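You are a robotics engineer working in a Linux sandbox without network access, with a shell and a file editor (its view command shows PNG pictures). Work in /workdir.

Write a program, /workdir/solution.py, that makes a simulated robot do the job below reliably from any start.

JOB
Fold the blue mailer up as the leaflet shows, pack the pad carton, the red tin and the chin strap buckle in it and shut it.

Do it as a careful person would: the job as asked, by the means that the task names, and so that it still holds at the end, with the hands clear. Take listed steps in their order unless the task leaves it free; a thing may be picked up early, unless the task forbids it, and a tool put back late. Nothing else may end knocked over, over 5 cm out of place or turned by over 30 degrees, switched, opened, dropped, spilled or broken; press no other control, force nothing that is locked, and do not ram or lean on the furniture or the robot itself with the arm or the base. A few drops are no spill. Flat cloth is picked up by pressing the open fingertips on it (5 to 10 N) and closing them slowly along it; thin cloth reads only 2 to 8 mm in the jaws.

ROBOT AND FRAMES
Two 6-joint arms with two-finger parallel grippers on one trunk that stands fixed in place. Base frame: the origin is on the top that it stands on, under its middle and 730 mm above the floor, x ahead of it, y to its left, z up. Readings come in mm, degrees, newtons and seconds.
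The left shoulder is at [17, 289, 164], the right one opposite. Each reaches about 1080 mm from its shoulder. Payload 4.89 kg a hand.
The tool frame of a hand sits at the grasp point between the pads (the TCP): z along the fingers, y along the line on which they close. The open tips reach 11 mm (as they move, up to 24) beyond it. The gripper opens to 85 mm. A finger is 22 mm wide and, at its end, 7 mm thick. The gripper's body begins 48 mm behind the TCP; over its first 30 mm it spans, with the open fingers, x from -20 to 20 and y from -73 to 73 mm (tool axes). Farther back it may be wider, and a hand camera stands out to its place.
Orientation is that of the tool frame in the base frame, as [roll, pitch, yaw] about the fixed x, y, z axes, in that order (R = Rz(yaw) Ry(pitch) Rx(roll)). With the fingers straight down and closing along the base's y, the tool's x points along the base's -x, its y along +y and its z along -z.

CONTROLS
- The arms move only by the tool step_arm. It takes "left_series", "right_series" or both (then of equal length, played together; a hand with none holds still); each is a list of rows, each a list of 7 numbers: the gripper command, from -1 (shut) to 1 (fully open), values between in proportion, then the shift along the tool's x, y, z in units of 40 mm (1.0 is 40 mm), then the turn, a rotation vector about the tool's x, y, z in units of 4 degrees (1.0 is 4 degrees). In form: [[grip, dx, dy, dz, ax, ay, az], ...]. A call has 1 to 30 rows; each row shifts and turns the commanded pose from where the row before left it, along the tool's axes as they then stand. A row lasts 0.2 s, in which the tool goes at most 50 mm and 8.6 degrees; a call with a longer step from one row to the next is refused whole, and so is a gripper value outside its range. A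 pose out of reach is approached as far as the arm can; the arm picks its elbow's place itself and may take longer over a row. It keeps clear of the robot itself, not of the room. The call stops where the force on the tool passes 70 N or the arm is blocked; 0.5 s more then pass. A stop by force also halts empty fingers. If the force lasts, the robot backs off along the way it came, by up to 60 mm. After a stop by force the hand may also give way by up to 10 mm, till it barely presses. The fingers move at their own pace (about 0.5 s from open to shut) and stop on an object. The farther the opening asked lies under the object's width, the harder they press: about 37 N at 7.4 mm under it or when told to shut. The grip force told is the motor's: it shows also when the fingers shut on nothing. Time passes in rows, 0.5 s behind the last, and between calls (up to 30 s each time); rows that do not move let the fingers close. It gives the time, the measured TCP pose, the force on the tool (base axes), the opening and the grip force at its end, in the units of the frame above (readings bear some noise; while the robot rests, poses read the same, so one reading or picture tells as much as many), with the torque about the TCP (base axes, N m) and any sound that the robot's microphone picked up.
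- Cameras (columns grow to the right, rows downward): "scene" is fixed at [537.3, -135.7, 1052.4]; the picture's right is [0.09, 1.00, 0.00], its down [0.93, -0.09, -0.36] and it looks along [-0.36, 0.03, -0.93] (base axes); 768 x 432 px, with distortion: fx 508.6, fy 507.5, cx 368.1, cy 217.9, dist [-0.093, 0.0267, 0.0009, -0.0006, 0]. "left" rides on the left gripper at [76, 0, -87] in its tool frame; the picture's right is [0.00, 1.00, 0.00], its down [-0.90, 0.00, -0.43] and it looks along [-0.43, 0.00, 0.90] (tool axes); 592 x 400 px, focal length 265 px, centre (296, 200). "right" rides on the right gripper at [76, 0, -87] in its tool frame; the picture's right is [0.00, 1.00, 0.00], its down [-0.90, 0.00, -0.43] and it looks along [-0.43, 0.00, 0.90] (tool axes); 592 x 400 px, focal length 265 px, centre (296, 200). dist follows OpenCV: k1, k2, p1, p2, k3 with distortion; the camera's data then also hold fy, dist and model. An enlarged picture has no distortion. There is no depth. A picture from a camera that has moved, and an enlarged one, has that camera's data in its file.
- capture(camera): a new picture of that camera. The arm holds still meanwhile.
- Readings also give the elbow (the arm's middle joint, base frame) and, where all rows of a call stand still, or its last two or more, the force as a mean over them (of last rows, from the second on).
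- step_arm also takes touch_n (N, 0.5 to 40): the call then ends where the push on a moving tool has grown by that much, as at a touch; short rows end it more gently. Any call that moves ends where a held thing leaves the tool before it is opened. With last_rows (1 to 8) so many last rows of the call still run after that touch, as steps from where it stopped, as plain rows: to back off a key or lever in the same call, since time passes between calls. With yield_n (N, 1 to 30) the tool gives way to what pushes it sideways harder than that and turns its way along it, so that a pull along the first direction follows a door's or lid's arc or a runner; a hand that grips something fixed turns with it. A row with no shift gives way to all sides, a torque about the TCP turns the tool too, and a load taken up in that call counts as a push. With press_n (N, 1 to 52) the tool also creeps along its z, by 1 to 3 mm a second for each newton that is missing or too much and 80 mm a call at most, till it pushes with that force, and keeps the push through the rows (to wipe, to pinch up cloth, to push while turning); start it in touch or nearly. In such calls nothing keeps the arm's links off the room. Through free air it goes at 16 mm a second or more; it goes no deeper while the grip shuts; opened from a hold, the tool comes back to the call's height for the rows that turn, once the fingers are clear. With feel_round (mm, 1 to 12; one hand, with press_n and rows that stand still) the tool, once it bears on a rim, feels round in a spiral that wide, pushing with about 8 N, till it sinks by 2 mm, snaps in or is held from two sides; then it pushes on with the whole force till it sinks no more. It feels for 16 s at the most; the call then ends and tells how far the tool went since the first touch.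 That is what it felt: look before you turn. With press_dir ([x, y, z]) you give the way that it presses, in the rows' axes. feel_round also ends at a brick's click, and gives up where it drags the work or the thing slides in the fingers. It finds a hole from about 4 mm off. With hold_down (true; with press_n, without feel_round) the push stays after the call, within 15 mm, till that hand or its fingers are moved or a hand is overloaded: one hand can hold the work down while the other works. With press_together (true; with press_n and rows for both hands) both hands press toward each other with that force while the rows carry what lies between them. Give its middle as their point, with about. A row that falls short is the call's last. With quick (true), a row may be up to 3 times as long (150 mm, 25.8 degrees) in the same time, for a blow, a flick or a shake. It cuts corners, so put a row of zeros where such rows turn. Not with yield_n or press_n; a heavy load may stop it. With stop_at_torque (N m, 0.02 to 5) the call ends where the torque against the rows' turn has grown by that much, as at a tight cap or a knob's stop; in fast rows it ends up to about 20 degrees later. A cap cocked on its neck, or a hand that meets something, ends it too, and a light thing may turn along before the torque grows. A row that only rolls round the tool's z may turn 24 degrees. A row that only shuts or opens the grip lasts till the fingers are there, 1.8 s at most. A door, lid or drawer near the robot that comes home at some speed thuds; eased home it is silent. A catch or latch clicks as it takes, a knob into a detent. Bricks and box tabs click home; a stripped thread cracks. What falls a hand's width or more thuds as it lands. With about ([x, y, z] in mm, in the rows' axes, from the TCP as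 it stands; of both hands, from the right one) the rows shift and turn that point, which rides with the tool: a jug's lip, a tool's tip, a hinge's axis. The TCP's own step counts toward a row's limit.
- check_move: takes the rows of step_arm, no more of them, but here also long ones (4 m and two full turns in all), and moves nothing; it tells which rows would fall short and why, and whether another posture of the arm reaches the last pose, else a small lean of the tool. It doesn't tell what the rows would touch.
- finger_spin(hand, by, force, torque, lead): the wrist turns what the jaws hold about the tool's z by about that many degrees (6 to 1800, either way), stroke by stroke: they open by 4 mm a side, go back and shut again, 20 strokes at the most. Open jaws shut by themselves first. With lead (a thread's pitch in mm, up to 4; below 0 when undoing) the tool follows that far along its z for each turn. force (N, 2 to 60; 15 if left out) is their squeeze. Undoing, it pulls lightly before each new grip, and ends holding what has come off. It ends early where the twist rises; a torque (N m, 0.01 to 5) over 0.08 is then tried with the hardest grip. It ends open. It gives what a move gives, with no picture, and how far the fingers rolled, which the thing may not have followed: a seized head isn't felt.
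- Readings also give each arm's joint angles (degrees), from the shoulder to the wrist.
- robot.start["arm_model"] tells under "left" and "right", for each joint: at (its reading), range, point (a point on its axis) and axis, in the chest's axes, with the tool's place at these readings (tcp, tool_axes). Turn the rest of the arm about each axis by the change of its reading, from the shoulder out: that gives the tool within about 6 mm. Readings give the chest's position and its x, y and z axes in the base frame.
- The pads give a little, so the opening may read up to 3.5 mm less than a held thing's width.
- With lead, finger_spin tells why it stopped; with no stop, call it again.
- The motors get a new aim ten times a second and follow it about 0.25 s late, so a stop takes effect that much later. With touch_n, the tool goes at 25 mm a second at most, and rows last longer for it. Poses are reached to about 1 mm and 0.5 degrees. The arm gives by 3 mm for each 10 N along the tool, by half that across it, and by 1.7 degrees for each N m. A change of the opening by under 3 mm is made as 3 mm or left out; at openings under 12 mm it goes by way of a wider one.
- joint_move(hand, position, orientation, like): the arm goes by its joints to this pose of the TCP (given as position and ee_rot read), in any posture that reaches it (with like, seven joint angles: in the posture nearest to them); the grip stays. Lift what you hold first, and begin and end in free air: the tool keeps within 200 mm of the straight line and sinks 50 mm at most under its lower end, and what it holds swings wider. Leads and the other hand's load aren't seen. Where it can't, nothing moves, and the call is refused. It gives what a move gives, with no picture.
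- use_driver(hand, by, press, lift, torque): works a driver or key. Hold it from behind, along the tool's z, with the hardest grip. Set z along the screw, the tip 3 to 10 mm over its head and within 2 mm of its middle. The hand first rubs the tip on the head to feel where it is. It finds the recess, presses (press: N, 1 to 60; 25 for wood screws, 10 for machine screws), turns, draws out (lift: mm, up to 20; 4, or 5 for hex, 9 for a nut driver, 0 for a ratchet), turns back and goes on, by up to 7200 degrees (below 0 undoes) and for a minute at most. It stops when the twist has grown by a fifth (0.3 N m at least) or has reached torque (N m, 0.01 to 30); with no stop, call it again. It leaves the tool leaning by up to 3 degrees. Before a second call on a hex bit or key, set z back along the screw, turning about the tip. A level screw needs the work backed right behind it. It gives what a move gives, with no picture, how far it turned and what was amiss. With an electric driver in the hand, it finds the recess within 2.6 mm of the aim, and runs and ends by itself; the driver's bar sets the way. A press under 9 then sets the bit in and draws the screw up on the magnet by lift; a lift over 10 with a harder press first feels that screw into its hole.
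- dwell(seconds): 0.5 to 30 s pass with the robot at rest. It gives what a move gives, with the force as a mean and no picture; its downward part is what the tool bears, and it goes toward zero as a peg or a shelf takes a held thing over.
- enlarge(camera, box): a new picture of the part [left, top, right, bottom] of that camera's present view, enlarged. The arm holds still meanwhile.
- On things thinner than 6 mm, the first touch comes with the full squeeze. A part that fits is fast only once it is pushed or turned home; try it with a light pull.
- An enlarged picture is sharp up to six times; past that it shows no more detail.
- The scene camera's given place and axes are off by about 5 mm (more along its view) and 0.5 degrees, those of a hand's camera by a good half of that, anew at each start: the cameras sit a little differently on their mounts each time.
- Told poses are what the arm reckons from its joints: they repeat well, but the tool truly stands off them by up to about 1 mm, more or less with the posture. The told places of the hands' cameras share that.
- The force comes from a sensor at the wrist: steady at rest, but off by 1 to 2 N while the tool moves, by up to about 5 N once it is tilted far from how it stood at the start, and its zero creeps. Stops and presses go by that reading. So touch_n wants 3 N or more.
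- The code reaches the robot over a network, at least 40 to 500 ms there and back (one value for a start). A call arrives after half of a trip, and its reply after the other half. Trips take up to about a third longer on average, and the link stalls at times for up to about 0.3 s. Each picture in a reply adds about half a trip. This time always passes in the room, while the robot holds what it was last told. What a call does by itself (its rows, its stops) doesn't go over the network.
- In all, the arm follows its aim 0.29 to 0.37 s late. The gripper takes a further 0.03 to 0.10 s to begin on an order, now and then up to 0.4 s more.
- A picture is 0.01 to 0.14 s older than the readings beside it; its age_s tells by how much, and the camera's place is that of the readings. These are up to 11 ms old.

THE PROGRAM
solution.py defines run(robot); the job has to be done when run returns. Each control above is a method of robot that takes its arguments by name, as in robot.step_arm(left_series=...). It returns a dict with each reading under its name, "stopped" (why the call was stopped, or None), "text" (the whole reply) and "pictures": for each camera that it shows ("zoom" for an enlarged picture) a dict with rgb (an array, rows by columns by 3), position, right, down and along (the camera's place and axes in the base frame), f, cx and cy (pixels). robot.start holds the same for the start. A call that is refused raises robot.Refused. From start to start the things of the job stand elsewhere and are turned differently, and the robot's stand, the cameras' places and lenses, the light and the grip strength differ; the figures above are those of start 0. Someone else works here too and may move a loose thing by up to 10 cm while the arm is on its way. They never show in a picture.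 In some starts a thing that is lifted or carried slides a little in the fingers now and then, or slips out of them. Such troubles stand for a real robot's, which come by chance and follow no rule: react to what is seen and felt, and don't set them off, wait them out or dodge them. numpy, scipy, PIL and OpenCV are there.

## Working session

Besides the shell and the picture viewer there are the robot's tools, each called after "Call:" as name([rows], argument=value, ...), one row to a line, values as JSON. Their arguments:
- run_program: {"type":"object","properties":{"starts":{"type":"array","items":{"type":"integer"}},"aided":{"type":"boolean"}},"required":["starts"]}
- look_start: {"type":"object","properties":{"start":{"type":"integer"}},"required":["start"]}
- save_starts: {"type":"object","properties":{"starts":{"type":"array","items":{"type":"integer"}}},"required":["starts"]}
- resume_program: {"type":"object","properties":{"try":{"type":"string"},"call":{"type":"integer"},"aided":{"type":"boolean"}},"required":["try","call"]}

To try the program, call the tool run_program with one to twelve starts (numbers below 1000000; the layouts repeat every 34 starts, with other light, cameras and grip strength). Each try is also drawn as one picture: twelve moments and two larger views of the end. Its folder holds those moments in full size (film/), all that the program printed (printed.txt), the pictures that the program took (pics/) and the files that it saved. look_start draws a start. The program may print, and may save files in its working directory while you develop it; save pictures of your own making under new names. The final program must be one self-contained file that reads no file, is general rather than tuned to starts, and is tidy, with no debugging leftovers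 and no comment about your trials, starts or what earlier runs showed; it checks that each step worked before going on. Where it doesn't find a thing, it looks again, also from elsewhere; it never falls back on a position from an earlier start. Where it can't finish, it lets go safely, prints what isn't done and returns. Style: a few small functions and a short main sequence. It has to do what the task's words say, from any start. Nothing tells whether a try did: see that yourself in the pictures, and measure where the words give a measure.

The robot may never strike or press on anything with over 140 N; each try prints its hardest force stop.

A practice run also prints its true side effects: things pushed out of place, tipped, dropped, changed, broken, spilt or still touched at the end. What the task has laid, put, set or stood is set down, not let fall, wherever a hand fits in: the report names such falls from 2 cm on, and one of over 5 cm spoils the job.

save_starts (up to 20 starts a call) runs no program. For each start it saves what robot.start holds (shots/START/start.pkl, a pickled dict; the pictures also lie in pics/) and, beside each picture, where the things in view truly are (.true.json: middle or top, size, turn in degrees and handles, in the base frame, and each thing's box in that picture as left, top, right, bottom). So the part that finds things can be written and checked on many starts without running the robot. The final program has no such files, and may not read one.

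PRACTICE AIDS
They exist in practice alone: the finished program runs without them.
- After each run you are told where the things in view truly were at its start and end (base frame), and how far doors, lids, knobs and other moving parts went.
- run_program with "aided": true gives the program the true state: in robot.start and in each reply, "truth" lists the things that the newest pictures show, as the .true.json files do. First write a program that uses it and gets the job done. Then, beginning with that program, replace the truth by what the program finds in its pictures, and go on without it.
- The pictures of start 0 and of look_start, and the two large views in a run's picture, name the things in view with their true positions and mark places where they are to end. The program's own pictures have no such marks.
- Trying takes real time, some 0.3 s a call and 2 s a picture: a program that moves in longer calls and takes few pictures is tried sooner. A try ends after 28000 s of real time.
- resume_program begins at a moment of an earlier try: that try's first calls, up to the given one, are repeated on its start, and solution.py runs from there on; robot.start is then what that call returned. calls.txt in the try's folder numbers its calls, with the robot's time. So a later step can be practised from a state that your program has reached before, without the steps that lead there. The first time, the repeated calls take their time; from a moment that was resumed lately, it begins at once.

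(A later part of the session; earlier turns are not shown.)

```bash
cd /workdir; cut -c1-420 runs/080_start424/log.txt; cat dev/model.py
```

```text
true [266. -80.   0.] 99.0 tip [406.6 -85.4   3. ] [ -27.4 -138.     3. ] [-179.9, 0.0, -170.5] [27.9, 15.8, 0.0, 125.0, 140.7, 90.1, 18.4]
   mv 1 r t=139 [406.6 -85.3  -4. ] [-179.9    0.  -170.5] F [1.  1.1 0.1] q [ 27.9  16.7   0.  125.3 141.9  90.1  18.4] el [ 164.1 -357.   570.9] g 0.0 |  F=0.0
   mv 2 r t=140 [406.4 -85.4  -3.7] [-179.9    0.7 -170.7] F [11.2  3.8 -3.4] q [ 28.   16.5   0.  125.8 142.9  90.3  18.7] el [ 162.8 -357.   572.1] g 0.0 |  F=0.0
   mv 3 r t=142 [406.5 -85.4  -3.7] [-179.9    0.9 -170.7] F [12.   3.4 -3.9] q [ 28.1  16.4   0.  125.9 143.1  90.4  18.8] el [ 162.8 -357.   572.1] g 0.0 |  F=0.0
   mv 4 r t=144 [395.1 -87.3  12.6] [ 179.8    0.  -170.7] F [-0.1  1.3 -1.1] q [ 28.2  13.4   0.  126.3 139.7  89.8  18.9] el [ 144.1 -367.1  577. ] g 0.0 |  F=0.0
   mv 5 r t=146 [369.4 -91.5  20.2] [ 179.9    0.  -170.7] F [ 0.   0.9 -0.1] q [ 29.4  10.    0.  129.  139.1  89.8  20.1] el [ 121.1 -377.9  583. ] g 0.0 |  F=0.0
   mv 6 r t=148 [339.6 -95.9  19.1] [ 179.9    0.  -170.7] F [0.5 1.6 0.6] q [ 30.9   7.3   0.  132.7 140.1  89.8  21.6] el [ 103.  -386.1  586.1] g 0.0 |  F=0.0
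   mv 7 r t=149 [ 311.  -100.4   10.6] [ 179.9    0.  -170.7] F [0.9 1.9 0.1] q [ 32.5   5.9   0.  136.4 142.3  89.8  23.2] el [  92.9 -391.1  587.1] g 0.0 |  F=0.0
   mv 8 r t=151 [ 291.  -103.1    2.5] [ 179.8    0.5 -170.7] F [ 7.3  0.8 10.8] q [ 34.    5.3   0.  139.3 145.1  90.   24.7] el [  88.1 -392.1  587.1] g 0.0 |  F=0.0
#8 pry t=151 r[-26.7 -21.1 2.5] F[-0.4 -7.3 10.8] g0.0 | M[266.0 -80.0 2.0] 99.0 tilt 0 
   mv 9 l t=153 [235.  -28.9  51.8] [173.8  17.4  97.9] F [-0.6  0.  -1. ] q [ 50.4   6.    0.  137.1 161.1  86.3 -30.1] el [ 83.  382.  586.9] g 14.8 |  F=0.2
   mv 10 l t=155 [236.  -28.6 231.5] [-179.6   -0.1   98.9] F [-0.2 -0.1 -0.5] q [ 52.2  -2.4   0.  105.7 103.   89.7 -28.9] el [ 44.  429.9 589. ] g 14.8 |  F=0.2
  NOTE 11 right hand out of reach, approached as far as the arm can: row 5 (row 5: the arm would meet the other arm; short by 16.0 mm and 0.0 degrees)
   mv 11 r t=157 [ 287.1 -104.8   16.6] [-179.9    0.  -170.7] F [ 0.   1.  -1.5] q [ 34.1   2.6   0.  138.6 141.1  90.1  24.8] el [  71.9 -402.8  589. ] g 14.8 | t: 156.7
left_position: [236.3, -28.8, 255.9]
left_ee_rot: [-179.6, -0.1, 98.9]
left_contact_force: [-0.1, 0.0, -0.4]
left_wrist_torque: [0.0, -0.01, -0.02]
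left_finger_gap: 14.8
left_finger_force: 0.1
left_joint angles: [52.2, -2.3, 0.0, 105.6, 103.0, 89.7, -28.9]
left_elbow: [43.9, 428.8, 589.1]
r F=0.2
PRINT Drawing the right hand back: a pose is out of reach
  NOTE 12 right hand out of reach, approached as far as the arm can: row 4 (row 4: the arm would meet the other arm; short by 18.0 mm and 0.0 degrees)
   mv 12 r t=158 [ 287.1 -104.7   17.3] [-179.9   -0.1 -170.7] F [-0.2  0.9 -1.7] q [ 34.1   2.6   0.  138.5 141.1  90.1  24.8] el [  71.9 -402.8  589. ] g 30.0 | t: 158.3
left_position: [236.3, -28.8, 255.9]
left_ee_rot: [-179.6, -0.1, 98.9]
left_contact_force: [0.1, 0.0, -0.6]
left_wrist_torque: [-0.01, 0.02, -0.03]
left_finger_gap: 14.8
left_finger_force: 0.0
left_joint angles: [52.2, -2.3, 0.0, 105.6, 103.0, 89.7, -28.9]
left_elbow: [43.9, 428.8, 589.1]
r F=0.2
PRINT Drawing the right hand back: a pose is out of reach
  NOTE 13 right hand out of reach, approached as far as the arm can: row 4 (row 4: the arm would meet the other arm; short by 18.0 mm and 0.0 degrees)
   mv 13 r t=160 [ 287.1 -104.7   19. ] [-179.9   -0.1 -170.7] F [-0.2  1.  -1.6] q [ 34.1   2.6   0.  138.5 141.1  90.1  24.8] el [  71.9 -402.8  589. ] g 44.8 | t: 160.0
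left_position: [236.3, -28.8, 255.9]
left_ee_rot: [-179.6, -0.1, 98.9]
left_contact_force: [0.0, 0.1, -0.3]
left_wrist_torque: [-0.02, -0.01, -0.03]
left_finger_gap: 14.8
left_finger_force: 0.0
left_joint angles: [52.2, -2.3, 0.0, 105.6, 103.0, 89.7, -28.9]
left_elbow: [43.9, 428.8, 589.1]
 F=0.2
PRINT Drawing the right hand back: a pose is out of reach


def blank():
    """The flat mailer's panels as name: (parent, outline); an outline's last side is its crease."""
    both = lambda half: half + [(-u, v) for u, v in half[::-1]]
    panels = {'base': (None, both([(93.3, -56.5), (93.3, 56.5)])),
              'front': ('base', both([(-90, -56.5), (-90, -119)])),
              'back': ('base', both([(90, 56.5), (90, 118.7)])),
              'lid': ('back', both([(82.4, 118.7), (82.4, 229.5)])),
              'tuck': ('lid', both([(78, 229.5), (78, 264), (75, 275), (67, 283), (56, 286)]))}
    ear = [(90, 60), (143, 60), (143, 99.5), (118, 114.5), (90, 116)]
    wing = [(82.4 + p, 118.7 + s) for p, s in ((0, 3), (15, 8), (30, 19), (42, 33), (54, 50), (54, 84.5), (0, 103.5))]
    for side in (-1, 1):
        half = {'front ear': ('front', [(u, -v) for u, v in ear[::-1]]), 'back ear': ('back', ear), 'wing': ('lid', wing),
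                'outer': ('base', [(93.3, -58), (156.3, -58), (156.3, 58), (93.3, 58)]),
                'ridge': (('outer', side), [(156.3, -54), (163.2, -54), (163.2, 54), (156.3, 54)]),
                'inner': (('ridge', side), [(163.2, -54), (225, -51), (225, 51), (163.2, 54)])}
        panels.update({(name, side): (parent, [(side * u, v) for u, v in outline[::side]]) for name, (parent, outline) in half.items()})
    return {name: (parent, A([(u, v, 1.5) for u, v in outline])) for name, (parent, outline) in panels.items()}


def slab(outline):
    """A panel as a solid: its planes' normals and offsets, and which of them are blue rather than cut."""
    ends = np.roll(outline, -1, 0)
    normals = A([unit(np.cross(side, Z)) for side in ends - outline])
    beside = ((outline + ends) / 2 + normals)[:, :2]
    joined = [any(cv2.pointPolygonTest(o[:, :2].astype('f4'), tuple(p), False) > 0 for _, o in PANELS.values()) for p in beside]
    return np.vstack([normals, Z, -Z]), A([*np.sum(normals * outline, 1), 3, 0]), A(joined + [True, True])


def rims():
    """Points along the sides of both faces of all panels, with the side's direction and the panel's number."""
    found = []
    for number, (_, outline) in enumerate(PANELS.values()):
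        for a, b in zip(outline, np.roll(outline, -1, 0)):
            n = int(np.linalg.norm(b - a) / 7)
            found += [[*a + (b - a) * (i + .5) / n + face * Z, *unit(b - a), number] for i in range(n) for face in (-1.5, 1.5)]
    found = A(found)
    return found[:, :3], found[:, 3:6], found[:, 6].astype(int)


PANELS = blank()
SLABS = [slab(outline) for _, outline in PANELS.values()]
RIM, ALONG, OWNER = rims()
EARS, ROLL = ('front ear', 'back ear'), ('outer', 'ridge', 'inner')


def parts(names, side, angle):
    return {(name, side): angle for name in names}


def pair(name, angle):
    return {(name, side): angle for side in (-1, 1)}


def frames(centre, yaw, angles):
    """The panels' turns and shifts from the flat blank's frame to the base frame."""
    out = {None: (rot(Z, yaw), A([centre[0], centre[1], 0.]))}
    for name, (parent, outline) in PANELS.items():
        R, t = out[parent]
        turn = rot(outline[-1] - outline[0], -angles.get(name, 0))
        out[name] = R @ turn, t + R @ (outline[0] - turn @ outline[0])
    return [A([out[name][i] for name in PANELS]) for i in (0, 1)]


def outlines(centre, yaw, angles):
    return [outline @ R.T + t for (_, outline), R, t in zip(PANELS.values(), *frames(centre, yaw, angles))]


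def rim_points(box, shift=0, angles=None):
    Rs, ts = frames(box.c, box.yaw, angles or box.angles)
    return np.einsum('nij,nj->ni', Rs[OWNER], RIM + shift) + ts[OWNER]
```

```bash
cd /workdir; cat dev/items.py
```

```text
LIFT = A([0, 0, 24, 0, 0])


class Item:
    """A thing to pack: its size, that of its plain body, its colour as a whole and one that it shows somewhere,
    its slot in the box (x, y, x when pushed aside) and how far under its width the fingers may be told to close."""

    def __init__(self, name, length, width, body=None, colour=None, mark=None, slot=None, squeeze=16):
        self.name, self.length, self.width, self.body, self.colour, self.mark = name, length, width, body, colour, mark
        self.slot, self.squeeze, self.round, self.c, self.yaw, self.tried = slot, squeeze, length == width, None, 0, []

    def hand(self):
        return HANDS[int(self.c[1] < -60)]

    def outline(self, centre, yaw, size=None):
        corners = [(cos(a), sin(a), 0) for a in range(0, 360, 20)] if self.round else [(1, 1, 0), (-1, 1, 0), (-1, -1, 0), (1, -1, 0)]
        return A(corners) * (size or (self.length, self.width, 0)) / 2 @ rot(Z, yaw).T + [*centre[:2], 0]


def around(centre, reach):
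    """An area of the table: x from, to, y from, to."""
    return np.repeat(centre[:2], 2) + reach * A([-1, 1, -1, 1])


def locate(view, item, area, edge):
    """Score, place and yaw of an item's best match within an area."""
    def find(area, z, step, shape, yaws, ring):
        points = grid(area[0] - 72, area[1] + 72, area[2] - 72, area[3] + 72, z, step)
        (shade, seen), (marks, _) = (view.plan(getattr(view, colour), points) for colour in (item.colour, item.mark))
        within = np.pad(seen[72 // step:-72 // step, 72 // step:-72 // step], 72 // step)
        weight = np.clip(cv2.blur(marks * seen, (60 // step,) * 2) / .008, .45, 1) * within
        floor = seen & (points[..., 0] > edge)
        shade[floor] += (.5 - shade[floor]) * shade[floor].sum() / (floor.sum() + 1)
        return match(np.where(seen, shade, .5), points, lambda yaw: [shape(yaw)], [0] if item.round else yaws, ring, weight)
    def silhouette(yaw):
        foot = item.outline((x, y), yaw, item.body)
        return np.vstack([foot, view.shadow(foot + item.body[2] * Z, 0)]) - [x, y, 0]
    _, (x, y), yaw = find(area, 8, 4, lambda yaw: item.outline((0, 0), yaw), range(0, 180, 15), 14)
    return find(around((x, y), 16), 0, 1, silhouette, yaw + np.arange(-20, 21, 1.5), 6)


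def grip(pose, gap=0):
    """The waypoint for a pose: x, y, height of the item's foot, the camera's heading, the hand's lean that way."""
    x, y, z, heading, tilt = pose
    way = rot(Z, heading) @ X
    return A([x, y, z + 4.5 + 11 * sin(abs(tilt))]), lean(way, tilt, way), gap


def pose_of(point):
    """The pose of a waypoint."""
    (x, y, z), R, _ = point
    heading = np.degrees(np.arctan2(R[1, 0], R[0, 0]))
    tilt = np.degrees(np.arcsin(-R[:, 2] @ rot(Z, heading) @ X))
    return A([x, y, z - 4.5 - 11 * sin(abs(tilt)), heading, tilt])


def swing(hand, *poses):
    """The poses on a way that curves round the arm's own foot."""
    x0, y0, _ = SHOULDER[hand]
    def polar(x, y, z, heading, tilt):
        angle = np.degrees(np.arctan2(y - y0, x - x0))
        return angle, np.hypot(x - x0, y - y0), z, wrap(heading - angle, -150 * SIGN[hand]), tilt
    steps = [polar(*poses[0])]
    for pose in poses[1:]:
        n = 2 + int(np.max(np.abs(np.subtract(polar(*pose), steps[-1])) / [8, 40, 40, 14, 14]))
        steps += list(np.linspace(steps[-1], polar(*pose), n)[1:])
    return [A([x0 + r * cos(a), y0 + r * sin(a), z, a + turn, tilt]) for a, r, z, turn, tilt in steps]


def balls(*rods):
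    """Centres and radii of balls strung along rods (end, end, radius)."""
    return np.vstack([np.column_stack([np.linspace(a, b, 9), [radius] * 9]) for a, b, radius in rods])


def apart(a, b):
    return (cdist(a[:, :3], b[:, :3]) - a[:, 3:] - b[:, 3]).min()


def elbow_room(hand, point, edge, standing=np.zeros((1, 4))):
    """How far (mm) the arm at a waypoint keeps from itself, its joints' ends, the pole, the wall, the vice and what stands."""
    (tip, R, _), sign, shoulder = point, SIGN[hand], SHOULDER[hand]
    wrist, ahead = tip - 260 * R[:, 2], rot(Z, bearing(hand, tip, R)) @ X
    across = np.cross(ahead, Z) * sign
    link = unit(np.cross(across, R[:, 2])) * sign
    out, up = (wrist - 100 * link - shoulder) @ np.column_stack([ahead, Z])
    bend = np.degrees(np.arccos(np.clip((out ** 2 + up ** 2 - 425 ** 2 - 392 ** 2) / (2 * 425 * 392), -1, 1)))
    rise = np.degrees(np.arctan2(out, up) - np.arctan2(392 * sin(bend), 425 + 392 * cos(bend)))
    elbow = shoulder + 425 * (ahead * sin(rise) + Z * cos(rise))
    roll = np.degrees(np.arctan2(R[:, 1] @ link, -R[:, 0] @ link))
    on = lambda x, y, z: tip + R @ A([x, y, z])
    near = balls((shoulder - 150 * Z, shoulder, 95), (shoulder, shoulder + 150 * across, 84),
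                 (shoulder + 138 * across, elbow + 138 * across, 86))
    far = balls((wrist - 100 * link - 162 * across, wrist - 100 * link - 70 * across, 42), (wrist - 20 * link, wrist + 40 * link, 42),
                (wrist, on(0, 0, -123), 40), (on(0, -50, -86), on(0, 50, -86), 28), (on(0, -25, -12), on(0, 25, -12), 21),
                (on(40, 0, -138), on(78, 0, -110), 21), (on(-48, 0, -148), on(-48, 0, -128), 20))
    room = balls((0 * Z, 70 * Z, 60), (0 * Z, 400 * Z, 25), ([edge - 55, 378, 216], [edge + 115, 378, 216], 10),
                 ([edge - 20, 460, 230], [edge + 80, 460, 230], 50), ([-100, -170, 100], [-100, 170, 100], 10))
    behind = min(elbow[0], (elbow + 150 * across)[0]) - 85 - (edge - 700)
    jaws = balls((on(0, -45, -45), on(0, 45, -45), 22), (on(-25, 0, -5), on(25, 0, -5), 26))
    return min(apart(near, far[18:]), apart(far, room), apart(np.vstack([far[27:], jaws]), standing), behind, 6 * (159 - bend), 5 * (bend - 15), 3 * (170 - abs(roll)))


def slack(hand, pose, box):
    return elbow_room(hand, grip(pose), box.edge, box.standing)


def gate(hand, edge):
    """The pose beside the folding place by which a hand leaves for its side of the table and returns."""
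    return A([edge - 150, 85, 120, 198, 15] if hand == 'left' else [edge - 75, -215, 120, 198, 15])


def porch(hand, edge):
    """Where a hand comes down to the gate's height with its elbow clear of the wall."""
    return gate(hand, edge) + A([60, -60, 0, 0, 0]) * (hand == 'right')


def backed(pose, mm):
    tip, R, _ = grip(pose)
    return pose - [*(R[:, 2] * mm), 0, 0]


def holds(item):
    """Poses and widths by which to take an item, the best first and by one end last, without those that failed twice."""
    turns = range(0, 360, 20) if item.round else (0, 180, 90, 270)
    found = [(A([*item.c, 0, item.yaw + turn, tilt]), item.length if turn % 180 else item.width)
             for tilt in (15, 25, 35, -35, -45) for turn in turns]
    ends = [(pose - [*rot(Z, pose[3]) @ X * (item.length - width) * .6, 0, 0], width) for pose, width in found if pose[4] == -45]
    found = sorted(found, key=lambda hold: abs(hold[0][4]) + 40 * (hold[1] > item.width)) + ends
    return [(pose, width) for pose, width in found if sum(np.abs(wrap(pose - old)).max() < 8 for old in item.tried) < 2]


def finger_room(pose, width, others):
    """How far the open fingers keep from other items."""
    tip, R, _ = grip(pose)
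    fingers = [tip + side * R[:, 1] * (width / 2 + 12) + along * rot(Z, pose[3]) @ X for side in (-1, 1) for along in (-11, 0, 20)]
    gaps = [-cv2.pointPolygonTest(o.outline(o.c, o.yaw)[:, :2].astype('f4'), tuple(f[:2]), True) for o in others for f in fingers]
    return 2 * min(gaps, default=99)


def free_floor(shapes):
    """Gives a function that tells how far an outline keeps from these outlines, seen from above."""
    cell = lambda points: np.clip(np.round(points[:, :2] / 4 + [75, 190]).astype(np.int32), 0, [249, 379])
    free = np.ones((380, 250), np.uint8)
    for shape in shapes:
        cv2.fillPoly(free, [cell(shape)], 0)
    far = np.minimum(cv2.distanceTransform(free, cv2.DIST_L2, 5).T, 99) * 4
    return lambda outline: far[tuple(cell(np.vstack([outline, (outline + np.roll(outline, 1, 0)) / 2])).T)].min()


def best(options, rating, enough):
    """The first option that is rated well enough, or else the best one; with its rating."""
    rated = [(-99, 1, None)]
    for option in options:
        rated.append((rating(option), -len(rated), option))
        if rated[-1][0] >= enough:
            break
    return max(rated)[::2]


def roomiest(hand, box, points, enough):
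    return best(points, lambda point: elbow_room(hand, point, box.edge), enough)[1]


def way_slack(hand, box, *poses):
    return min(slack(hand, pose, box) for pose in swing(hand, *poses))


def access(hand, box, pose):
    """The slack in a pose and on the way from it to the gate."""
    there = slack(hand, pose, box)
    return there if there < -20 else way_slack(hand, box, pose, backed(pose, 90), gate(hand, box.edge))


def choose_rest(item, pose, width, others, far, box, packing):
    """Where to set a held item down: out of the way, or else where it can be gripped anew for packing."""
    hand, near = item.hand(), free_floor([o.outline(o.c, o.yaw) for o in others])
    turns = range(0, 360, 60) if item.round else (0, 180) if width == item.width else (90, 270)
    def rating(to):
        outline = item.outline(to, item.yaw + to[3] - pose[3])
        if far(outline) < 16 or near(outline) < 36 or outline[:, 0].max() > box.edge - 15 or slack(hand, to, box) < 7:
            return -99
        if packing and all(access(hand, box, A([*to[:3], to[3] + turn, 15])) < 12 for turn in turns):
            return -99
        return min(way_slack(hand, box, pose + LIFT, to + LIFT), access(hand, box, to))
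    options = [A([x, y * SIGN[hand], 0, pose[3] + turn, pose[4]])
               for x in np.arange(box.edge - 55, 5, -20) for y in range(140, 461, 20) for turn in range(-150, 181, 30)]
    aim = gate(hand, box.edge) if packing else pose
    options.sort(key=lambda to: np.hypot(*(to - aim)[:2]) + abs(to[3] - pose[3]) / 2)
    return best(options, rating, min(7, slack(hand, pose + LIFT, box) - 2))


def choose_hold(item, others, far, box, packing):
    """A hold that the arm can reach, and the place of rest that it leads to: none if it leads straight into the box."""
    points = rim_points(box)[::5]
    box.standing = np.vstack([np.insert(points[points[:, 2] > 20], 3, 2, axis=1), [0, 0, 0, 0]])
    rating = lambda hold: min(finger_room(*hold, others), access(item.hand(), box, hold[0]))
    ranked = sorted([(min(rating(hold), 7), hold) for hold in holds(item)], key=lambda rated: -rated[0])
    for room, (pose, width) in ranked:
        if packing and room > 3 and pose[4] == 15 and width == item.width:
            return pose, width, None
    for room, (pose, width) in ranked[:8]:
        way, to = choose_rest(item, pose, width, others, far, box, packing)
        if way > min(room, 5) - 4 and room > -14:
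            return pose, width, to
    raise Failed(f'the {item.name} is out of reach')


def follow(arms, hand, gap, *poses, **options):
    return arms.go(hand, *[grip(pose, gap) for pose in swing(hand, *poses)], **options)


def go_home(arms, box, hand, pose):
    follow(arms, hand, arms.gap[hand], pose, gate(hand, box.edge), porch(hand, box.edge))


def find_item(box, item, views, area, least=.42):
    score, place, yaw = max((locate(view, item, area, box.edge) for view in views), key=lambda found: found[0])
    log('  find',item.name,round(score,2),place,yaw)
    if score > least:
        item.c, item.yaw = place, yaw
    return score > least


def spot(arms, box, hand, item, centre):
    return find_item(box, item, [picture(arms, hand)], around(centre, 120))


def search(arms, box, item, views):
    """Finds an item anywhere on the table, in the pictures given or else in new ones from other places."""
    for again in range(3):
        if find_item(box, item, survey(arms, again + 1) if again else views, (-30, box.edge, -530, 530)):
            return
    raise Failed(f'the {item.name} is nowhere to be seen')


def find_again(arms, box, item):
    search(arms, box, item, [look(arms, box, 'right'), *survey(arms, 1)])


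def holding(arms, hand, width):
    return -12 < arms.opening(hand) - width < 4 and arms.squeezing(hand)


def take(arms, box, item, hand, pose, width):
    """Looks at an item again from close by and grips it; gives the pose, or None if the plan has to be made anew."""
    gap, was = min(width + 24, 85), (item.c, item.yaw)
    stand_off(arms, other(hand))
    travel(arms, hand, grip(porch(hand, box.edge), gap), HIGH)
    follow(arms, hand, gap, porch(hand, box.edge), gate(hand, box.edge), backed(pose, 90), backed(pose, 90))
    if not spot(arms, box, hand, item, item.c):
        item.c = None
        return None
    shift, turn = item.c - was[0], 0 if item.round else wrap(2 * (item.yaw - was[1])) / 2
    if np.hypot(*shift) > 12 or abs(turn) > 12:
        return None
    pose = pose + [*shift, 0, turn, 0]
    arms.go(hand, grip(backed(pose, 70), gap), grip(backed(pose, 32), gap), mm=20)
    if not arms.go(hand, grip(pose, gap), mm=5, touch_n=6):
        arms.go(hand, *[grip(pose, min(width + 13, 85))] * 3, *[grip(pose, width - item.squeeze)] * 3)
        show(arms,box,f"gripped {arms.now[hand+'_finger_force']}",hand[0])
        if holding(arms, hand, width):
            arms.laden.add(hand)
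            return pose
    arms.go(hand, *[arms.here(hand, gap=gap)] * 2, grip(backed(pose, 90), gap), mm=20)


def set_down(arms, hand, width, play, *poses):
    """Carries the held item along the poses and lowers it at the last till it touches; tells whether it got there."""
    to, gap = poses[-1], arms.gap[hand]
    follow(arms, hand, gap, *poses[:-1], to + LIFT, mm=30)
    arms.sync(hand)
    if holding(arms, hand, width):
        arms.go(hand, grip(to + LIFT / 2, gap), mm=15)
    arrived = holding(arms, hand, width)
    if arrived:
        arms.go(hand, grip(to - LIFT / 6, gap), mm=2, touch_n=5)
        log('   set',arms.tip(hand),arms.opening(hand))
        arms.go(hand, *[arms.here(hand, Z * .5, min(width + play, 85))] * 3)
    arms.laden.discard(hand)
    arms.go(hand, *[grip(backed(to, mm), arms.gap[hand]) for mm in (30, 90, 90)], mm=20)
    return arrived


def push_aside(arms, box, hand, item):
    """Pushes an item towards a side wall, to make room for the next. The lean keeps the wrist off the lid."""
    u, v, end = item.slot
    side, behind = np.sign(end - u), item.width / 2 + 7.5
    at = lambda u, aside: box.at([u, v, 11], lean(aside * side * X - Y, 15 * np.hypot(1, aside), -Y))
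    start = at(u - side * (behind + 7), .6)
    arms.go(hand, *[drawn_back(start, mm) for mm in (90, 90, 25)], mm=20)
    if not arms.go(hand, start, mm=5, touch_n=6):
        show(arms,box,'push from',hand[0])
        arms.go(hand, at(end - side * behind, .1), start, mm=8)
    arms.go(hand, drawn_back(start, 90), mm=20)


def put_in(arms, box, item, hand, pose):
    """Sets an item down where the hand fits into the box and pushes it to its place; tells whether it shows there."""
    inside = lambda u, v, z: A([*(box.c + box.R @ [u, v, 0])[:2], z, box.yaw - 90, 15])
    u, v, end = item.slot
    if not set_down(arms, hand, item.width, 8, pose, backed(pose, 90), gate(hand, box.edge), inside(u, v - 22, 95), inside(u, v, 3)):
        return False
    if end != u:
        push_aside(arms, box, hand, item)
    return find_item(box, item, [look(arms, box, hand)], around(inside((u + end) / 2, v, 0), 40), .25)


def handle(arms, box, item, others, far, packing):
    """One go at moving an item: out of the way, or into the box. Tells whether it was seen afterwards."""
    hand = item.hand()
    pose, width, to = choose_hold(item, others, far, box, packing)
    item.tried.append(pose)
    log('hold',item.name,pose,width,to)
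    held = take(arms, box, item, hand, pose, width)
    if held is not None and to is None:
        return put_in(arms, box, item, hand, held)
    seen = item.c is not None
    if held is not None:
        set_down(arms, hand, width, 20, held, held + LIFT, to)
        seen, pose = spot(arms, box, hand, item, to), to
    go_home(arms, box, hand, backed(pose, 90))
    return seen


def move_item(arms, box, item, others, far, packing):
    """Handles an item and finds it again, whatever happens."""
    if not attempt(arms, handle, box, item, others, far, packing):
        persist(arms, find_again, box, item)


def clear_way(arms, box, items):
    """Moves the items out of the area that the blank sweeps on its way to the folding place."""
    start, end = box.c[:2], box.stand()
    far = free_floor([shape for t in np.linspace(0, 1, 6) for shape in outlines(start + t * (end - start), box.yaw, {})] +
                     [shape for yaw in np.arange(box.yaw, -73, -5) for shape in outlines(end, yaw, {'front': 85})])
    for _ in range(12):
        in_way = [item for item in items if far(item.outline(item.c, item.yaw)) < 10]
        if not in_way:
            return
        move_item(arms, box, in_way[0], [item for item in items if item is not in_way[0]], far, False)
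    raise Failed('the way for the mailer is not clear')


def pack(arms, box, item, others):
    for _ in range(12):
        persist(arms, settle, box)
        move_item(arms, box, item, others, free_floor([Item('box', 330, 260).outline(box.c, box.yaw)]), True)
        log('   in box at',(item.c - box.c[:2]) @ box.R[:2, :2],wrap(item.yaw-box.yaw))
        if (np.abs((item.c - box.c[:2]) @ box.R[:2, :2]) < [75, 45]).all():
            return
    raise Failed(f'the {item.name} is not in the box')
```

```bash
cd /workdir; grep -h " pry " runs/0[3-7]*/log.txt | sed -E 's/.* pry t=[0-9]+ //; s/\| M\[[^]]*\] [-0-9.]+ tilt [0-9.]+//' | cut -c1-70 | sort | awk 'NR%4==0' | head -50; grep -h " pry " runs/0[3-7]*/log.txt | wc -l; grep -l "slipped off" runs/*/printed.txt; grep -l "Drawing" runs/*/printed.txt; cat dev/lid.py
```

```text
l[-164.6 -50.5 71.9] F[-1.5 -0.5 -1.4] g0.0 r[49.1 -7.7 5.1] F[-1.1 -3
l[33.5 14.0 5.0] F[0.1 7.8 48.5] g0.0 r[-26.6 -80.9 62.6] F[-3.6 -5.5 
l[34.8 14.3 5.2] F[2.8 5.8 45.3] g0.0 r[-27.0 -80.1 62.4] F[-2.4 -5.5 
r[-26.3 -6.6 37.0] F[0.2 -2.8 5.3] g0.0  F=146 lFE=-28 rFE=-28
r[-26.4 -80.4 62.6] F[-2.0 -5.8 10.7] g0.0  F=79
r[-26.6 -32.6 33.5] F[-0.7 -8.7 4.1] g0.0  F=140 lFE=-8 rFE=-8
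r[-26.6 -81.2 62.3] F[-4.7 -5.3 10.7] g0.0  F=79
r[-26.7 -81.4 62.4] F[-2.8 -4.3 9.6] g0.0  F=80
r[-26.9 -69.8 43.6] F[-0.2 -4.6 1.4] g0.0  F=87
r[-26.9 -80.0 62.4] F[-3.2 -4.7 11.9] g0.0  F=80
r[-27.0 -69.7 44.5] F[0.2 -3.5 1.7] g0.0  F=88
r[-27.0 -80.4 62.4] F[-3.4 -5.9 10.2] g0.0  F=79
r[-27.1 -71.5 44.7] F[0.4 -2.8 1.3] g0.0  F=88
r[-27.1 -80.7 62.7] F[-2.2 -5.5 10.2] g0.0  F=80
r[-27.2 -78.8 62.4] F[-2.8 -4.9 11.8] g0.0  F=80
r[-27.3 -79.3 62.9] F[-4.8 -5.2 10.9] g0.0  F=81
r[-27.4 -80.5 62.6] F[-5.0 -6.4 12.0] g0.0  F=79
r[-27.6 -78.8 63.4] F[-3.2 -5.3 10.0] g0.0  F=80
r[-27.7 -77.0 62.7] F[-3.5 -5.3 11.4] g0.0  F=80
r[-27.7 -79.5 62.5] F[-2.5 -5.5 11.3] g0.0  F=80
r[-28.0 -78.7 63.2] F[-2.9 -5.4 10.0] g0.0  F=80
r[-28.4 -78.5 62.5] F[-4.3 -5.9 11.5] g0.0  F=80
89
runs/022_start0/printed.txt
runs/079_start424/printed.txt
runs/046_start68/printed.txt
runs/046_start72/printed.txt
runs/059_start129/printed.txt
runs/064_start221/printed.txt
runs/065_start221/printed.txt
runs/067_start303/printed.txt
runs/068_start310/printed.txt
runs/079_start424/printed.txt
runs/080_start424/printed.txt


def lid_point(lid, tuck=0, reach=0, off=0):
    """A point of the tuck, by the lid's angle from upright, the tuck's own and the way along and off it."""
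    way = lambda angle: Z * cos(angle) - Y * sin(angle)
    return A([0, 58.3, 63.8]) + 110.8 * way(lid) + reach * way(lid + tuck) + off * way(lid + tuck - 90)


def present(arms, box, side):
    """One hand turns a side of the box to the other hand and holds the box there."""
    hand = box.hand(side)
    stand_off(arms, hand)
    turn_box(arms, box, other(hand), box.stand(lid=True), -58 if side > 0 else -128)
    arms.press(other(hand), -Z, 8, *[arms.here(other(hand))] * 5, hold_down=True)
    look(arms, box, hand)


def fold_tuck(arms, box, side):
    """Takes the tuck by its end and turns it over."""
    hand = box.hand(side)
    def at(angle, gap=0):
        return box.at(lid_point(-2, angle, 21) + side * 52 * X, rot(X, angle - 2) @ tool(-side * X * cos(18) - Z * sin(18), Z), gap)
    present(arms, box, side)
    travel(arms, hand, drawn_back(at(0, 30), 70), 240)
    arms.go(hand, at(0, 30), mm=20)
    arms.go(hand, at(0), at(0)); show(arms,box,'tuck gripped',hand[0])
    arms.go(hand, *[at(a) for a in range(10, 121, 10)], deg=5); show(arms,box,'tuck top',hand[0])
    arms.wait(3)
    arms.go(hand, *[at(a) for a in range(110, 69, -10)], deg=5)
    arms.go(hand, *[at(70, 25)] * 3, drawn_back(at(70, 25), 110), mm=20)


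def fold_wing(arms, box, side):
    """Sweeps a wing round with one finger and squeezes it against the lid, which the other backs."""
    hand, R = box.hand(side), tool(-side * X * cos(30) - Z * sin(30), Z)
    def at(out, ahead, gap=50):
        """The waypoint by the leading finger's pad, measured from the wing's crease."""
        return box.at(A([side * (82.4 + out), 60.5 - ahead + gap / 2, 120]) - 11 * R[:, 0], R, gap)
    arc = lambda a: at(40 * cos(a) + 1.5 * sin(a), 40 * sin(a) - 7.5 * (a < 90) - 1.5 * cos(a))
    present(arms, box, side)
    travel(arms, hand, at(36, -22), HIGH)
    arms.go(hand, *[arc(a) for a in (0, 15, 30, 45, 60, 70, 85, 95, 110, 125)], at(-42, 33, 38), mm=6); show(arms,box,'wing',hand[0])
    arms.go(hand, *[at(-42, 19, 20.5)] * 3)
    arms.wait(4); show(arms,box,'wing top',hand[0])
    arms.go(hand, at(-42, 33, 38), at(-42, 33, 38), arc(125), arc(110), at(15, 40), above(at(20, 40), 200), mm=12)


def shut_lid(arms, box, side):
    """One finger pushes the lid down while the other leads the tuck in behind the front wall."""
    hand, R = box.hand(side), tool(-Z, side * X)
    def at(lid, tuck, behind, clear=0):
        rear, front = lid_point(lid, 0, -behind, 1.5), lid_point(lid, tuck, 28, 1.5)
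        return box.at((rear + front) / 2 + side * 15 * X, tool(np.cross(X, front - rear), side * X), np.linalg.norm(front - rear) + clear)
    top = lambda lid: box.at(lid_point(lid, 0, -20, 1.5) + side * 15 * X - 25 * Y, R, 50)
    for wing in (-1, 1):
        if box.seen['wing', wing] < 86:
            fold_wing(arms, box, wing)
    stand_off(arms, hand)
    if abs(box.yaw + 76) > 5:
        turn_box(arms, box, other(hand), box.stand(lid=True), -76)
    look(arms, box, other(hand))
    hold(arms, other(hand), box.at([-side * 98, -15, 70], lean(-side * X, 18, -side * X)), 35); show(arms,box,'ridge held')
    look(arms, box, hand)
    if min(box.seen['wing', wing] for wing in (-1, 1)) < 86:
        raise Failed('a wing stands out')
    travel(arms, hand, drawn_back(at(-2, 67, 12, 14), 25), 240)
    arms.go(hand, drawn_back(at(-2, 67, 12, 14), 3), mm=6); show(arms,box,'over',hand[0])
    way = ((5, 70, 12), (15, 72, 14), (30, 80, 18), (42, 92, 22), (52, 106, 26), (58, 114, 28), (64, 112, 26), (69, 107, 23), (73, 101, 20))
    box.angles = {**box.angles, 'lid': 13}
    if arms.go(hand, *[at(*p) for p in way], top(73), top(80), top(87), mm=5, deg=4, touch_n=14):
        raise Failed('the lid meets something')
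    show(arms,box,'down',hand[0])
    press_lid(arms, box, side)


def press_lid(arms, box, side):
    """Presses on the lid's front edge and feels that it has come down between the side walls."""
    hand = box.hand(side)
    travel(arms, hand, box.at([side * 15, -42, 76], tool(-Z, side * X)), 110)
    for newtons in (6, 12):
        arms.press(hand, -Z, newtons, *[arms.here(hand)] * 10); show(arms,box,'pressed',hand[0])
    if arms.tip(hand)[2] > 65:
        raise Failed('the lid stands proud')
    leave(arms, hand, 15 * Z, 70 * Z)
```

```bash
cd /workdir; cat dev/see.py; cat dev/e18.py; cat runs/068_start310/printed.txt | head
```

```text
def ramp(value, zero, one):
    return np.clip((value - zero) / (one - zero), 0, 1)


class View:
    """A hand camera's picture. The mount's error, a shift (mm) and a turn (degrees), is shared by a hand's pictures."""

    def __init__(self, picture, gap, mount):
        self.rgb = cv2.GaussianBlur(picture['rgb'].astype('f4'), (0, 0), .6)
        self.position, self.f, self.middle = A(picture['position']), picture['f'], A([picture['cx'], picture['cy']]) - .5
        self.axes, self.mount = A([picture[way] for way in ('right', 'down', 'along')]).T, mount
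        row, column = np.indices(self.rgb.shape[:2])
        aside = np.abs(column - self.middle[0])
        self.clear = ((row < 218 + .42 * np.maximum(aside - 110, 0)) | (aside < gap - 18) & (row < 300)).astype('f4')
        red, green, blue = np.moveaxis(self.rgb + 4, 2, 0)
        self.cool, warm, light = (blue - red) / (blue + red), (red - green) / (red + green), red + green + blue
        wood = ((self.cool < -.04) & (self.cool > -.33) & (light > 120)).astype('f4') + 1e-3
        local = lambda image: cv2.blur(image * wood, (151, 151)) / cv2.blur(wood, (151, 151))
        tint, light, yellow = self.cool - local(self.cool), light / local(light), (green - blue) / (green + blue)
        bluest = np.percentile(np.append(self.cool[self.cool > .2], [.4] * 500), 80)
        self.blue = ramp(self.cool - max(bluest - .24, .06), -.04, .04)
        self.red = ramp(warm, .05, .1) * ramp(warm - 1.5 * yellow, .04, .12)
        self.orange = ramp(tint, -.08, -.16) * ramp(warm - local(warm), .04, .1) * (1 - self.red)
        self.white = np.maximum(self.orange, ramp(tint, .025, .06) * ramp(light, .45, .65) * ramp(self.cool, .21, .13))
        self.black = np.maximum(self.orange, ramp(tint, .02, .07) * ramp(light, .95, .72) * ramp(self.cool, .21, .13))

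    def eye(self):
        return self.position + self.axes @ self.mount[:3]

    def turn(self):
        return self.axes @ Rotation.from_rotvec(self.mount[3:], degrees=True).as_matrix()

    def pixels(self, points):
        d = (points - self.eye()) @ self.turn()
        return self.middle + self.f * d[..., :2] / np.maximum(d[..., 2:], 1)

    def rays(self, pixels):
        return np.insert((pixels - self.middle) / self.f, 2, 1, axis=-1) @ self.turn().T

    def read(self, image, pixels):
        return cv2.remap(image.astype('f4'), pixels.astype('f4'), None, cv2.INTER_LINEAR)

    def plan(self, image, grid):
        """An image of this view laid on a grid of points, and where it is seen at all."""
        pixels = self.pixels(grid)
        return self.read(image, pixels), self.read(self.clear, pixels) > .99

    def shadow(self, points, z):
        """The places at height z that these points hide."""
        eye = self.eye()
        return eye + (points - eye) * (eye[2] - z) / np.maximum(eye[2] - points[:, 2:], 60)


def grid(x0, x1, y0, y1, z, step):
    x, y = np.meshgrid(np.arange(x0, x1, step), np.arange(y0, y1, step))
    return np.dstack([x, y, x * 0 + z])


def match(shade, points, shapes, yaws, ring, weight=1):
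    """Score, place and yaw at which the shapes cover the shade best, with none of it in a ring round them."""
    step, found = points[0, 1, 0] - points[0, 0, 0], []
    for yaw in yaws:
        polygons = [polygon[:, :2] / step for polygon in shapes(yaw)]
        size = int(max(np.abs(polygon).max() for polygon in polygons) + ring / step + 2)
        inside = np.zeros((2 * size + 1,) * 2, np.uint8)
        for polygon in polygons:
            cv2.fillConvexPoly(inside, cv2.convexHull(np.round((polygon + size) * 16).astype(np.int32)), 1, shift=4)
        around = (cv2.distanceTransform(1 - inside, cv2.DIST_L2, 3) <= ring / step) & (inside == 0)
        kernel = cv2.GaussianBlur((inside / inside.sum() - around / around.sum()).astype('f4'), (0, 0), 1.5)
        _, score, _, (i, j) = cv2.minMaxLoc(cv2.filter2D(shade.astype('f4'), -1, kernel) * weight)
        found.append((score, yaw, points[j, i, :2]))
    score, yaw, place = max(found, key=lambda entry: entry[0])
    return score, place, yaw


def mosaic(views, shade, points):
    """The mean of the views' shades on the grid; a neutral value where none sees it."""
    plans = [view.plan(shade(view), points) for view in views]
    return (sum(plan * seen for plan, seen in plans) + .003) / (sum(seen for _, seen in plans) + .01)


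def render(view, pixels, box):
    """The number of the panel that should show at each pixel, and whether it is blue there."""
    rays = view.rays(pixels)
    depth, panel, blue = (np.full(rays.shape[:-1], nothing) for nothing in (np.inf, -1, False))
    for number, ((normals, offsets, printed), R, t) in enumerate(zip(SLABS, *frames(box.c, box.yaw, box.angles))):
        slope = rays @ R @ normals.T + 1e-12
        reach = (offsets - normals @ ((view.eye() - t) @ R)) / slope
        enter = np.where(slope < 0, reach, 0)
        hit = enter.max(-1) < np.minimum(np.where(slope > 0, reach, np.inf).min(-1), depth)
        depth[hit], panel[hit], blue[hit] = enter[hit].max(-1), number, printed[enter[hit].argmax(-1)]
    return panel, blue


def visible_rim(view, box):
    """The rim points at which the blue should end in a view: their numbers, their pixels and the ways out there."""
    pixels, ahead = view.pixels(rim_points(box)), view.pixels(rim_points(box, ALONG))
    out = (ahead - pixels)[:, ::-1] * [1, -1] / (np.linalg.norm(ahead - pixels, axis=1, keepdims=True) + 1e-9)
    panel, blue = render(view, pixels[:, None] + out[:, None] * [[-3], [-.3], [.3], [3]], box)
    flip = ~blue[:, 1]
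    out[flip], blue[flip] = -out[flip], blue[flip, ::-1]
    good = blue[:, 0] & blue[:, 1] & ~blue[:, 2] & (panel[:, 1:3] == OWNER[:, None]).any(1)
    good &= (view.read(view.clear, pixels[:, None] + out[:, None] * [[-4], [4]]) > .99).all(1)
    return np.flatnonzero(good), pixels[good], out[good]


def rim_offsets(view, pixels, out, reach):
    """How far out from each pixel the nearest end of the blue lies; nan where there is none within reach."""
    if not len(pixels):
        return np.zeros(0)
    offsets = np.arange(-reach - 2, reach + 2.1, .5)
    line = pixels[:, None] + out[:, None] * offsets[:, None]
    blue = view.read(view.blue, line) > .5
    drop = np.maximum(-np.gradient(view.read(view.rgb[..., 2] - view.rgb[..., 0], line), axis=1), 0) ** 2
    ends = blue[:, :-4] & blue[:, 2:-2] & blue[:, 3:-1] & ~blue[:, 4:]
    nearest = np.where(ends, np.abs(offsets[4:]), 99).argmin(1)
    drop *= np.abs(offsets - offsets[4:][nearest, None]) < 2.1
    return np.where(ends.any(1), drop @ offsets / (drop.sum(1) + 1e-6), np.nan)


def fit(box, views, mounts=(), reaches=(12, 8, 5, 3, 2)):
    """Fits the box's place, its loose creases (those not at 0 or 90) and the mounts given to the edges seen.
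    Tells for each rim point that should show whether it does."""
    names = [name for name in box.angles if box.angles[name] % 90]
    x = start = np.hstack([box.c[:2], box.yaw, [box.angles[name] for name in names], *mounts])
    sure = np.hstack([[.03] * 3, [.15] * len(names), [.3, .3, .3, 2, 2, 2] * len(mounts)])
    def misses(x):
        box.place(x[:2], x[2])
        box.angles.update(zip(names, x[3:]))
        for mount, values in zip(mounts, x[3 + len(names):].reshape(-1, 6)):
            mount[:] = values
        points = rim_points(box)
        return np.hstack([np.sum((view.pixels(points[numbers]) - pixels) * out, 1) - offset
                          for view, (numbers, pixels, out), offset in zip(views, marks, offsets)])
    def costs(x):
        miss = np.nan_to_num(misses(x)) * 3 / reach
        return np.hstack([np.sign(miss) * np.sqrt(np.log1p(miss ** 2)), (x - start) * sure])
    for reach in reaches:
        marks = [visible_rim(view, box) for view in views]
        offsets = [rim_offsets(view, pixels, out, reach) for view, (_, pixels, out) in zip(views, marks)]
        x = least_squares(costs, x, max_nfev=12).x
        agrees = np.abs(misses(x)) < 1.5
    return agrees


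def picture(arms, hand):
    return View(arms.robot.capture(camera=hand)['pictures'][hand], arms.opening(hand), arms.mount[hand])


def survey(arms, again=0):
    """Pictures of the whole table from both hands, each from several sides; from other places each time again."""
    arms.move({hand: [above(arms.here(hand), 380), (A([430, SIGN[hand] * 250 - 40, 380]), DOWN, 85)] for hand in HANDS})
    views = []
    for hand, sign in SIGN.items():
        for x, y, z, heading, tilt in ((290, 190, 300, -90, 15), (310, 60, 180, 180, 0), (260, 60, 250, 90, 0), (400, 220, 330, 15, 20)):
            pose = grip((x + 12 * again, sign * (y - 15 * again) - 40, max(z, 280) if again else z, sign * heading, tilt), 85)
            arms.go(hand, pose, pose)
            views.append(picture(arms, hand))
    return views


def cover_blue(box, view):
    """Moves the box to where its silhouette roughly covers the blue in a view."""
    gain = cv2.resize((view.blue - .5) * view.clear, None, fx=.25, fy=.25, interpolation=cv2.INTER_AREA)
    def loss(x):
        covered = np.zeros(gain.shape, np.uint8)
        for outline in outlines(x[:2], x[2], box.angles):
            cv2.fillConvexPoly(covered, np.int32(view.pixels(outline) * 4), 1, shift=4)
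        return -gain[covered > 0].sum()
    x = A([*box.c[:2], box.yaw])
    for size in (1, .4):
        x = minimize(loss, x, method='Nelder-Mead', options={'initial_simplex': x + size * np.eye(4, 3) * [50, 50, 20], 'xatol': .5, 'fatol': 9}).x
    box.place(x[:2], x[2])


def refit(box, view):
    """Fits the box to one view, from afar if need be; gives how far it has moved, or None if it does not show."""
    centre, yaw, angles = box.c, box.yaw, box.angles
    for afar in (False, True):
        if afar:
            cover_blue(box, view)
        box.angles = dict(angles)
        box.agrees = fit(box, [view])
        box.seen, box.angles = box.angles, angles
        if box.agrees.sum() > max(.4 * len(box.agrees), 25):
            return np.linalg.norm(box.c - centre) + 2 * abs(box.yaw - yaw)
        box.place(centre, yaw)


def view_box(arms, box, hand, v, z, tilt=0):
    """A picture of the box from above. The other hand stands off unless it is holding the box."""
    if other(hand) not in arms.pressed:
        stand_off(arms, other(hand))
    rise(arms, hand)
    pose = roomiest(hand, box, [box.at([box.side(hand) * 60, v - back, z], lean(Y, tilt, rot(Z, turn) @ -Y), 85)
                                for back in (0, 35, 70, 110) for turn in (0, -20, 20)], 5)
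    arms.go(hand, pose, pose)
    return picture(arms, hand)


def look(arms, box, hand):
    """Fits the box anew and gives the picture. Fails if the box is being held in a wrong place."""
    for v, up in ((25, 0), (25, 0), (0, 60), (45, 40), (25, 0)):
        view = view_box(arms, box, hand, v, HIGH + up)
        moved = refit(box, view)
        lookinfo(arms,box,hand,moved)
        if moved is not None and moved < 20:
            return view
        if moved is not None and other(hand) in arms.pressed:
            break
    raise Failed('the mailer is not where it should be')


def support(box, view, name):
    """The share of the edges carried by a crease that show where they should."""
    numbers, pixels, out = visible_rim(view, box)
    turned = rim_points(box, angles={**box.angles, name: box.angles[name] + 30})
    carried = np.linalg.norm(turned - rim_points(box), axis=1)[numbers] > 10
    return np.isfinite(rim_offsets(view, pixels[carried], out[carried], 3)).mean() if carried.sum() > 5 else 1


def left_behind(box, view, name):
    """The share of blue in the part of a view that a crease's panels would cover only if it were flat."""
    pixels, flat = grid(0, view.blue.shape[1], 0, view.blue.shape[0], 0, 5)[..., :2], copy.copy(box)
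    flat.angles = {**box.angles, name: 0}
    only = (render(view, pixels, flat)[0] >= 0) & (render(view, pixels, box)[0] < 0) & (view.read(view.clear, pixels) > .99)
    return view.read(view.blue, pixels)[only].sum() / (only.sum() + 5)


def stands(box, view, name):
    """Whether the last fit found a crease at its angle, and the view bears that out."""
    seen = copy.copy(box)
    seen.angles = box.seen
    return abs(box.seen[name] - box.angles[name]) < 15 and support(seen, view, name) > .5 and left_behind(seen, view, name) < .3


def folded(arms, box, hand, angles):
    """Whether a picture shows the creases at these angles; if so, the box takes them over."""
    stand_off(arms, hand)
    stand_off(arms, other(hand))
    centre, yaw, before = box.c, box.yaw, box.angles
    for pose in ((110, 200, 35), (90, 220, 25)) if angles.get('lid') == 90 else ((25, HIGH), (45, HIGH + 30)):
        view = view_box(arms, box, hand, *pose)
        box.angles = {**before, **angles}
        moved = refit(box, view)
        lookinfo(arms,box,hand,moved,angles,view)
        if moved is not None and box.agrees.mean() > .55 and all(stands(box, view, name) for name in angles if angles[name] > 0):
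            return True
        box.angles = before
        box.place(centre, yaw)
    look(arms, box, hand)
    return False


def find_blank(box, views):
    points = grid(-250, 560, -550, 500, 3, 5)
    score, place, yaw = match(mosaic(views, lambda view: view.blue, points), points,
                              lambda yaw: outlines((0, 0), yaw, {}), range(0, 360, 3), 20)
    box.place(place, yaw)
    return score


def find_edge(views):
    """The x of the table's far edge."""
    points = grid(280, 500, -400, 400, 0, 2)
    cool = mosaic(views, lambda view: np.minimum(view.cool, .08), points)
    return points[0, np.median(cool[:, 6:] - cool[:, :-6], 0).argmax() + 3, 0]

import traceback
PLANS=[[('raise_back',3),('tilt_side',1)],[('overfold',5),('roll_side',2),('fold_wing',3)],[('nudge_back',1),('fold_tuck',3)],[('overfold',4),('shut_lid',2)],[('overfold',3),('raise_side',1)],[('overfold',2),('take_front',2),('follow',3)]]
_go=Arms.move; seen={}; plan=[]
def move(self,ways,*a,**k):
    r=_go(self,ways,*a,**k)
    name=[f.name for f in traceback.extract_stack() if f.name not in('move','go','press')][-1]
    seen[name]=seen.get(name,0)+1
    if (name,seen[name]) in plan:
        log('INJECT',self.robot.n,name,seen[name],self.robot.parts()); raise Failed('injected')
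    return r
Arms.move=move
_run=run
def run(robot):
    t=[x for x in robot.start['truth'] if x['name']=='blue mailer'][0]['centre']
    key={(232,57):0,(258,-18):1,(280,-154):2,(287,-54):3,(198,-20):4,(228,-16):5}
    plan.extend(PLANS[key[min(key,key=lambda c:np.hypot(c[0]-t[0],c[1]-t[1]))]]); log(plan)
    _run(robot)
Interrupted: injected
Interrupted: injected
Drawing the left hand back: a pose is out of reach
Drawing the left hand back: a pose is out of reach
Drawing the left hand back: a pose is out of reach
The mailer is folded, packed and shut.
```

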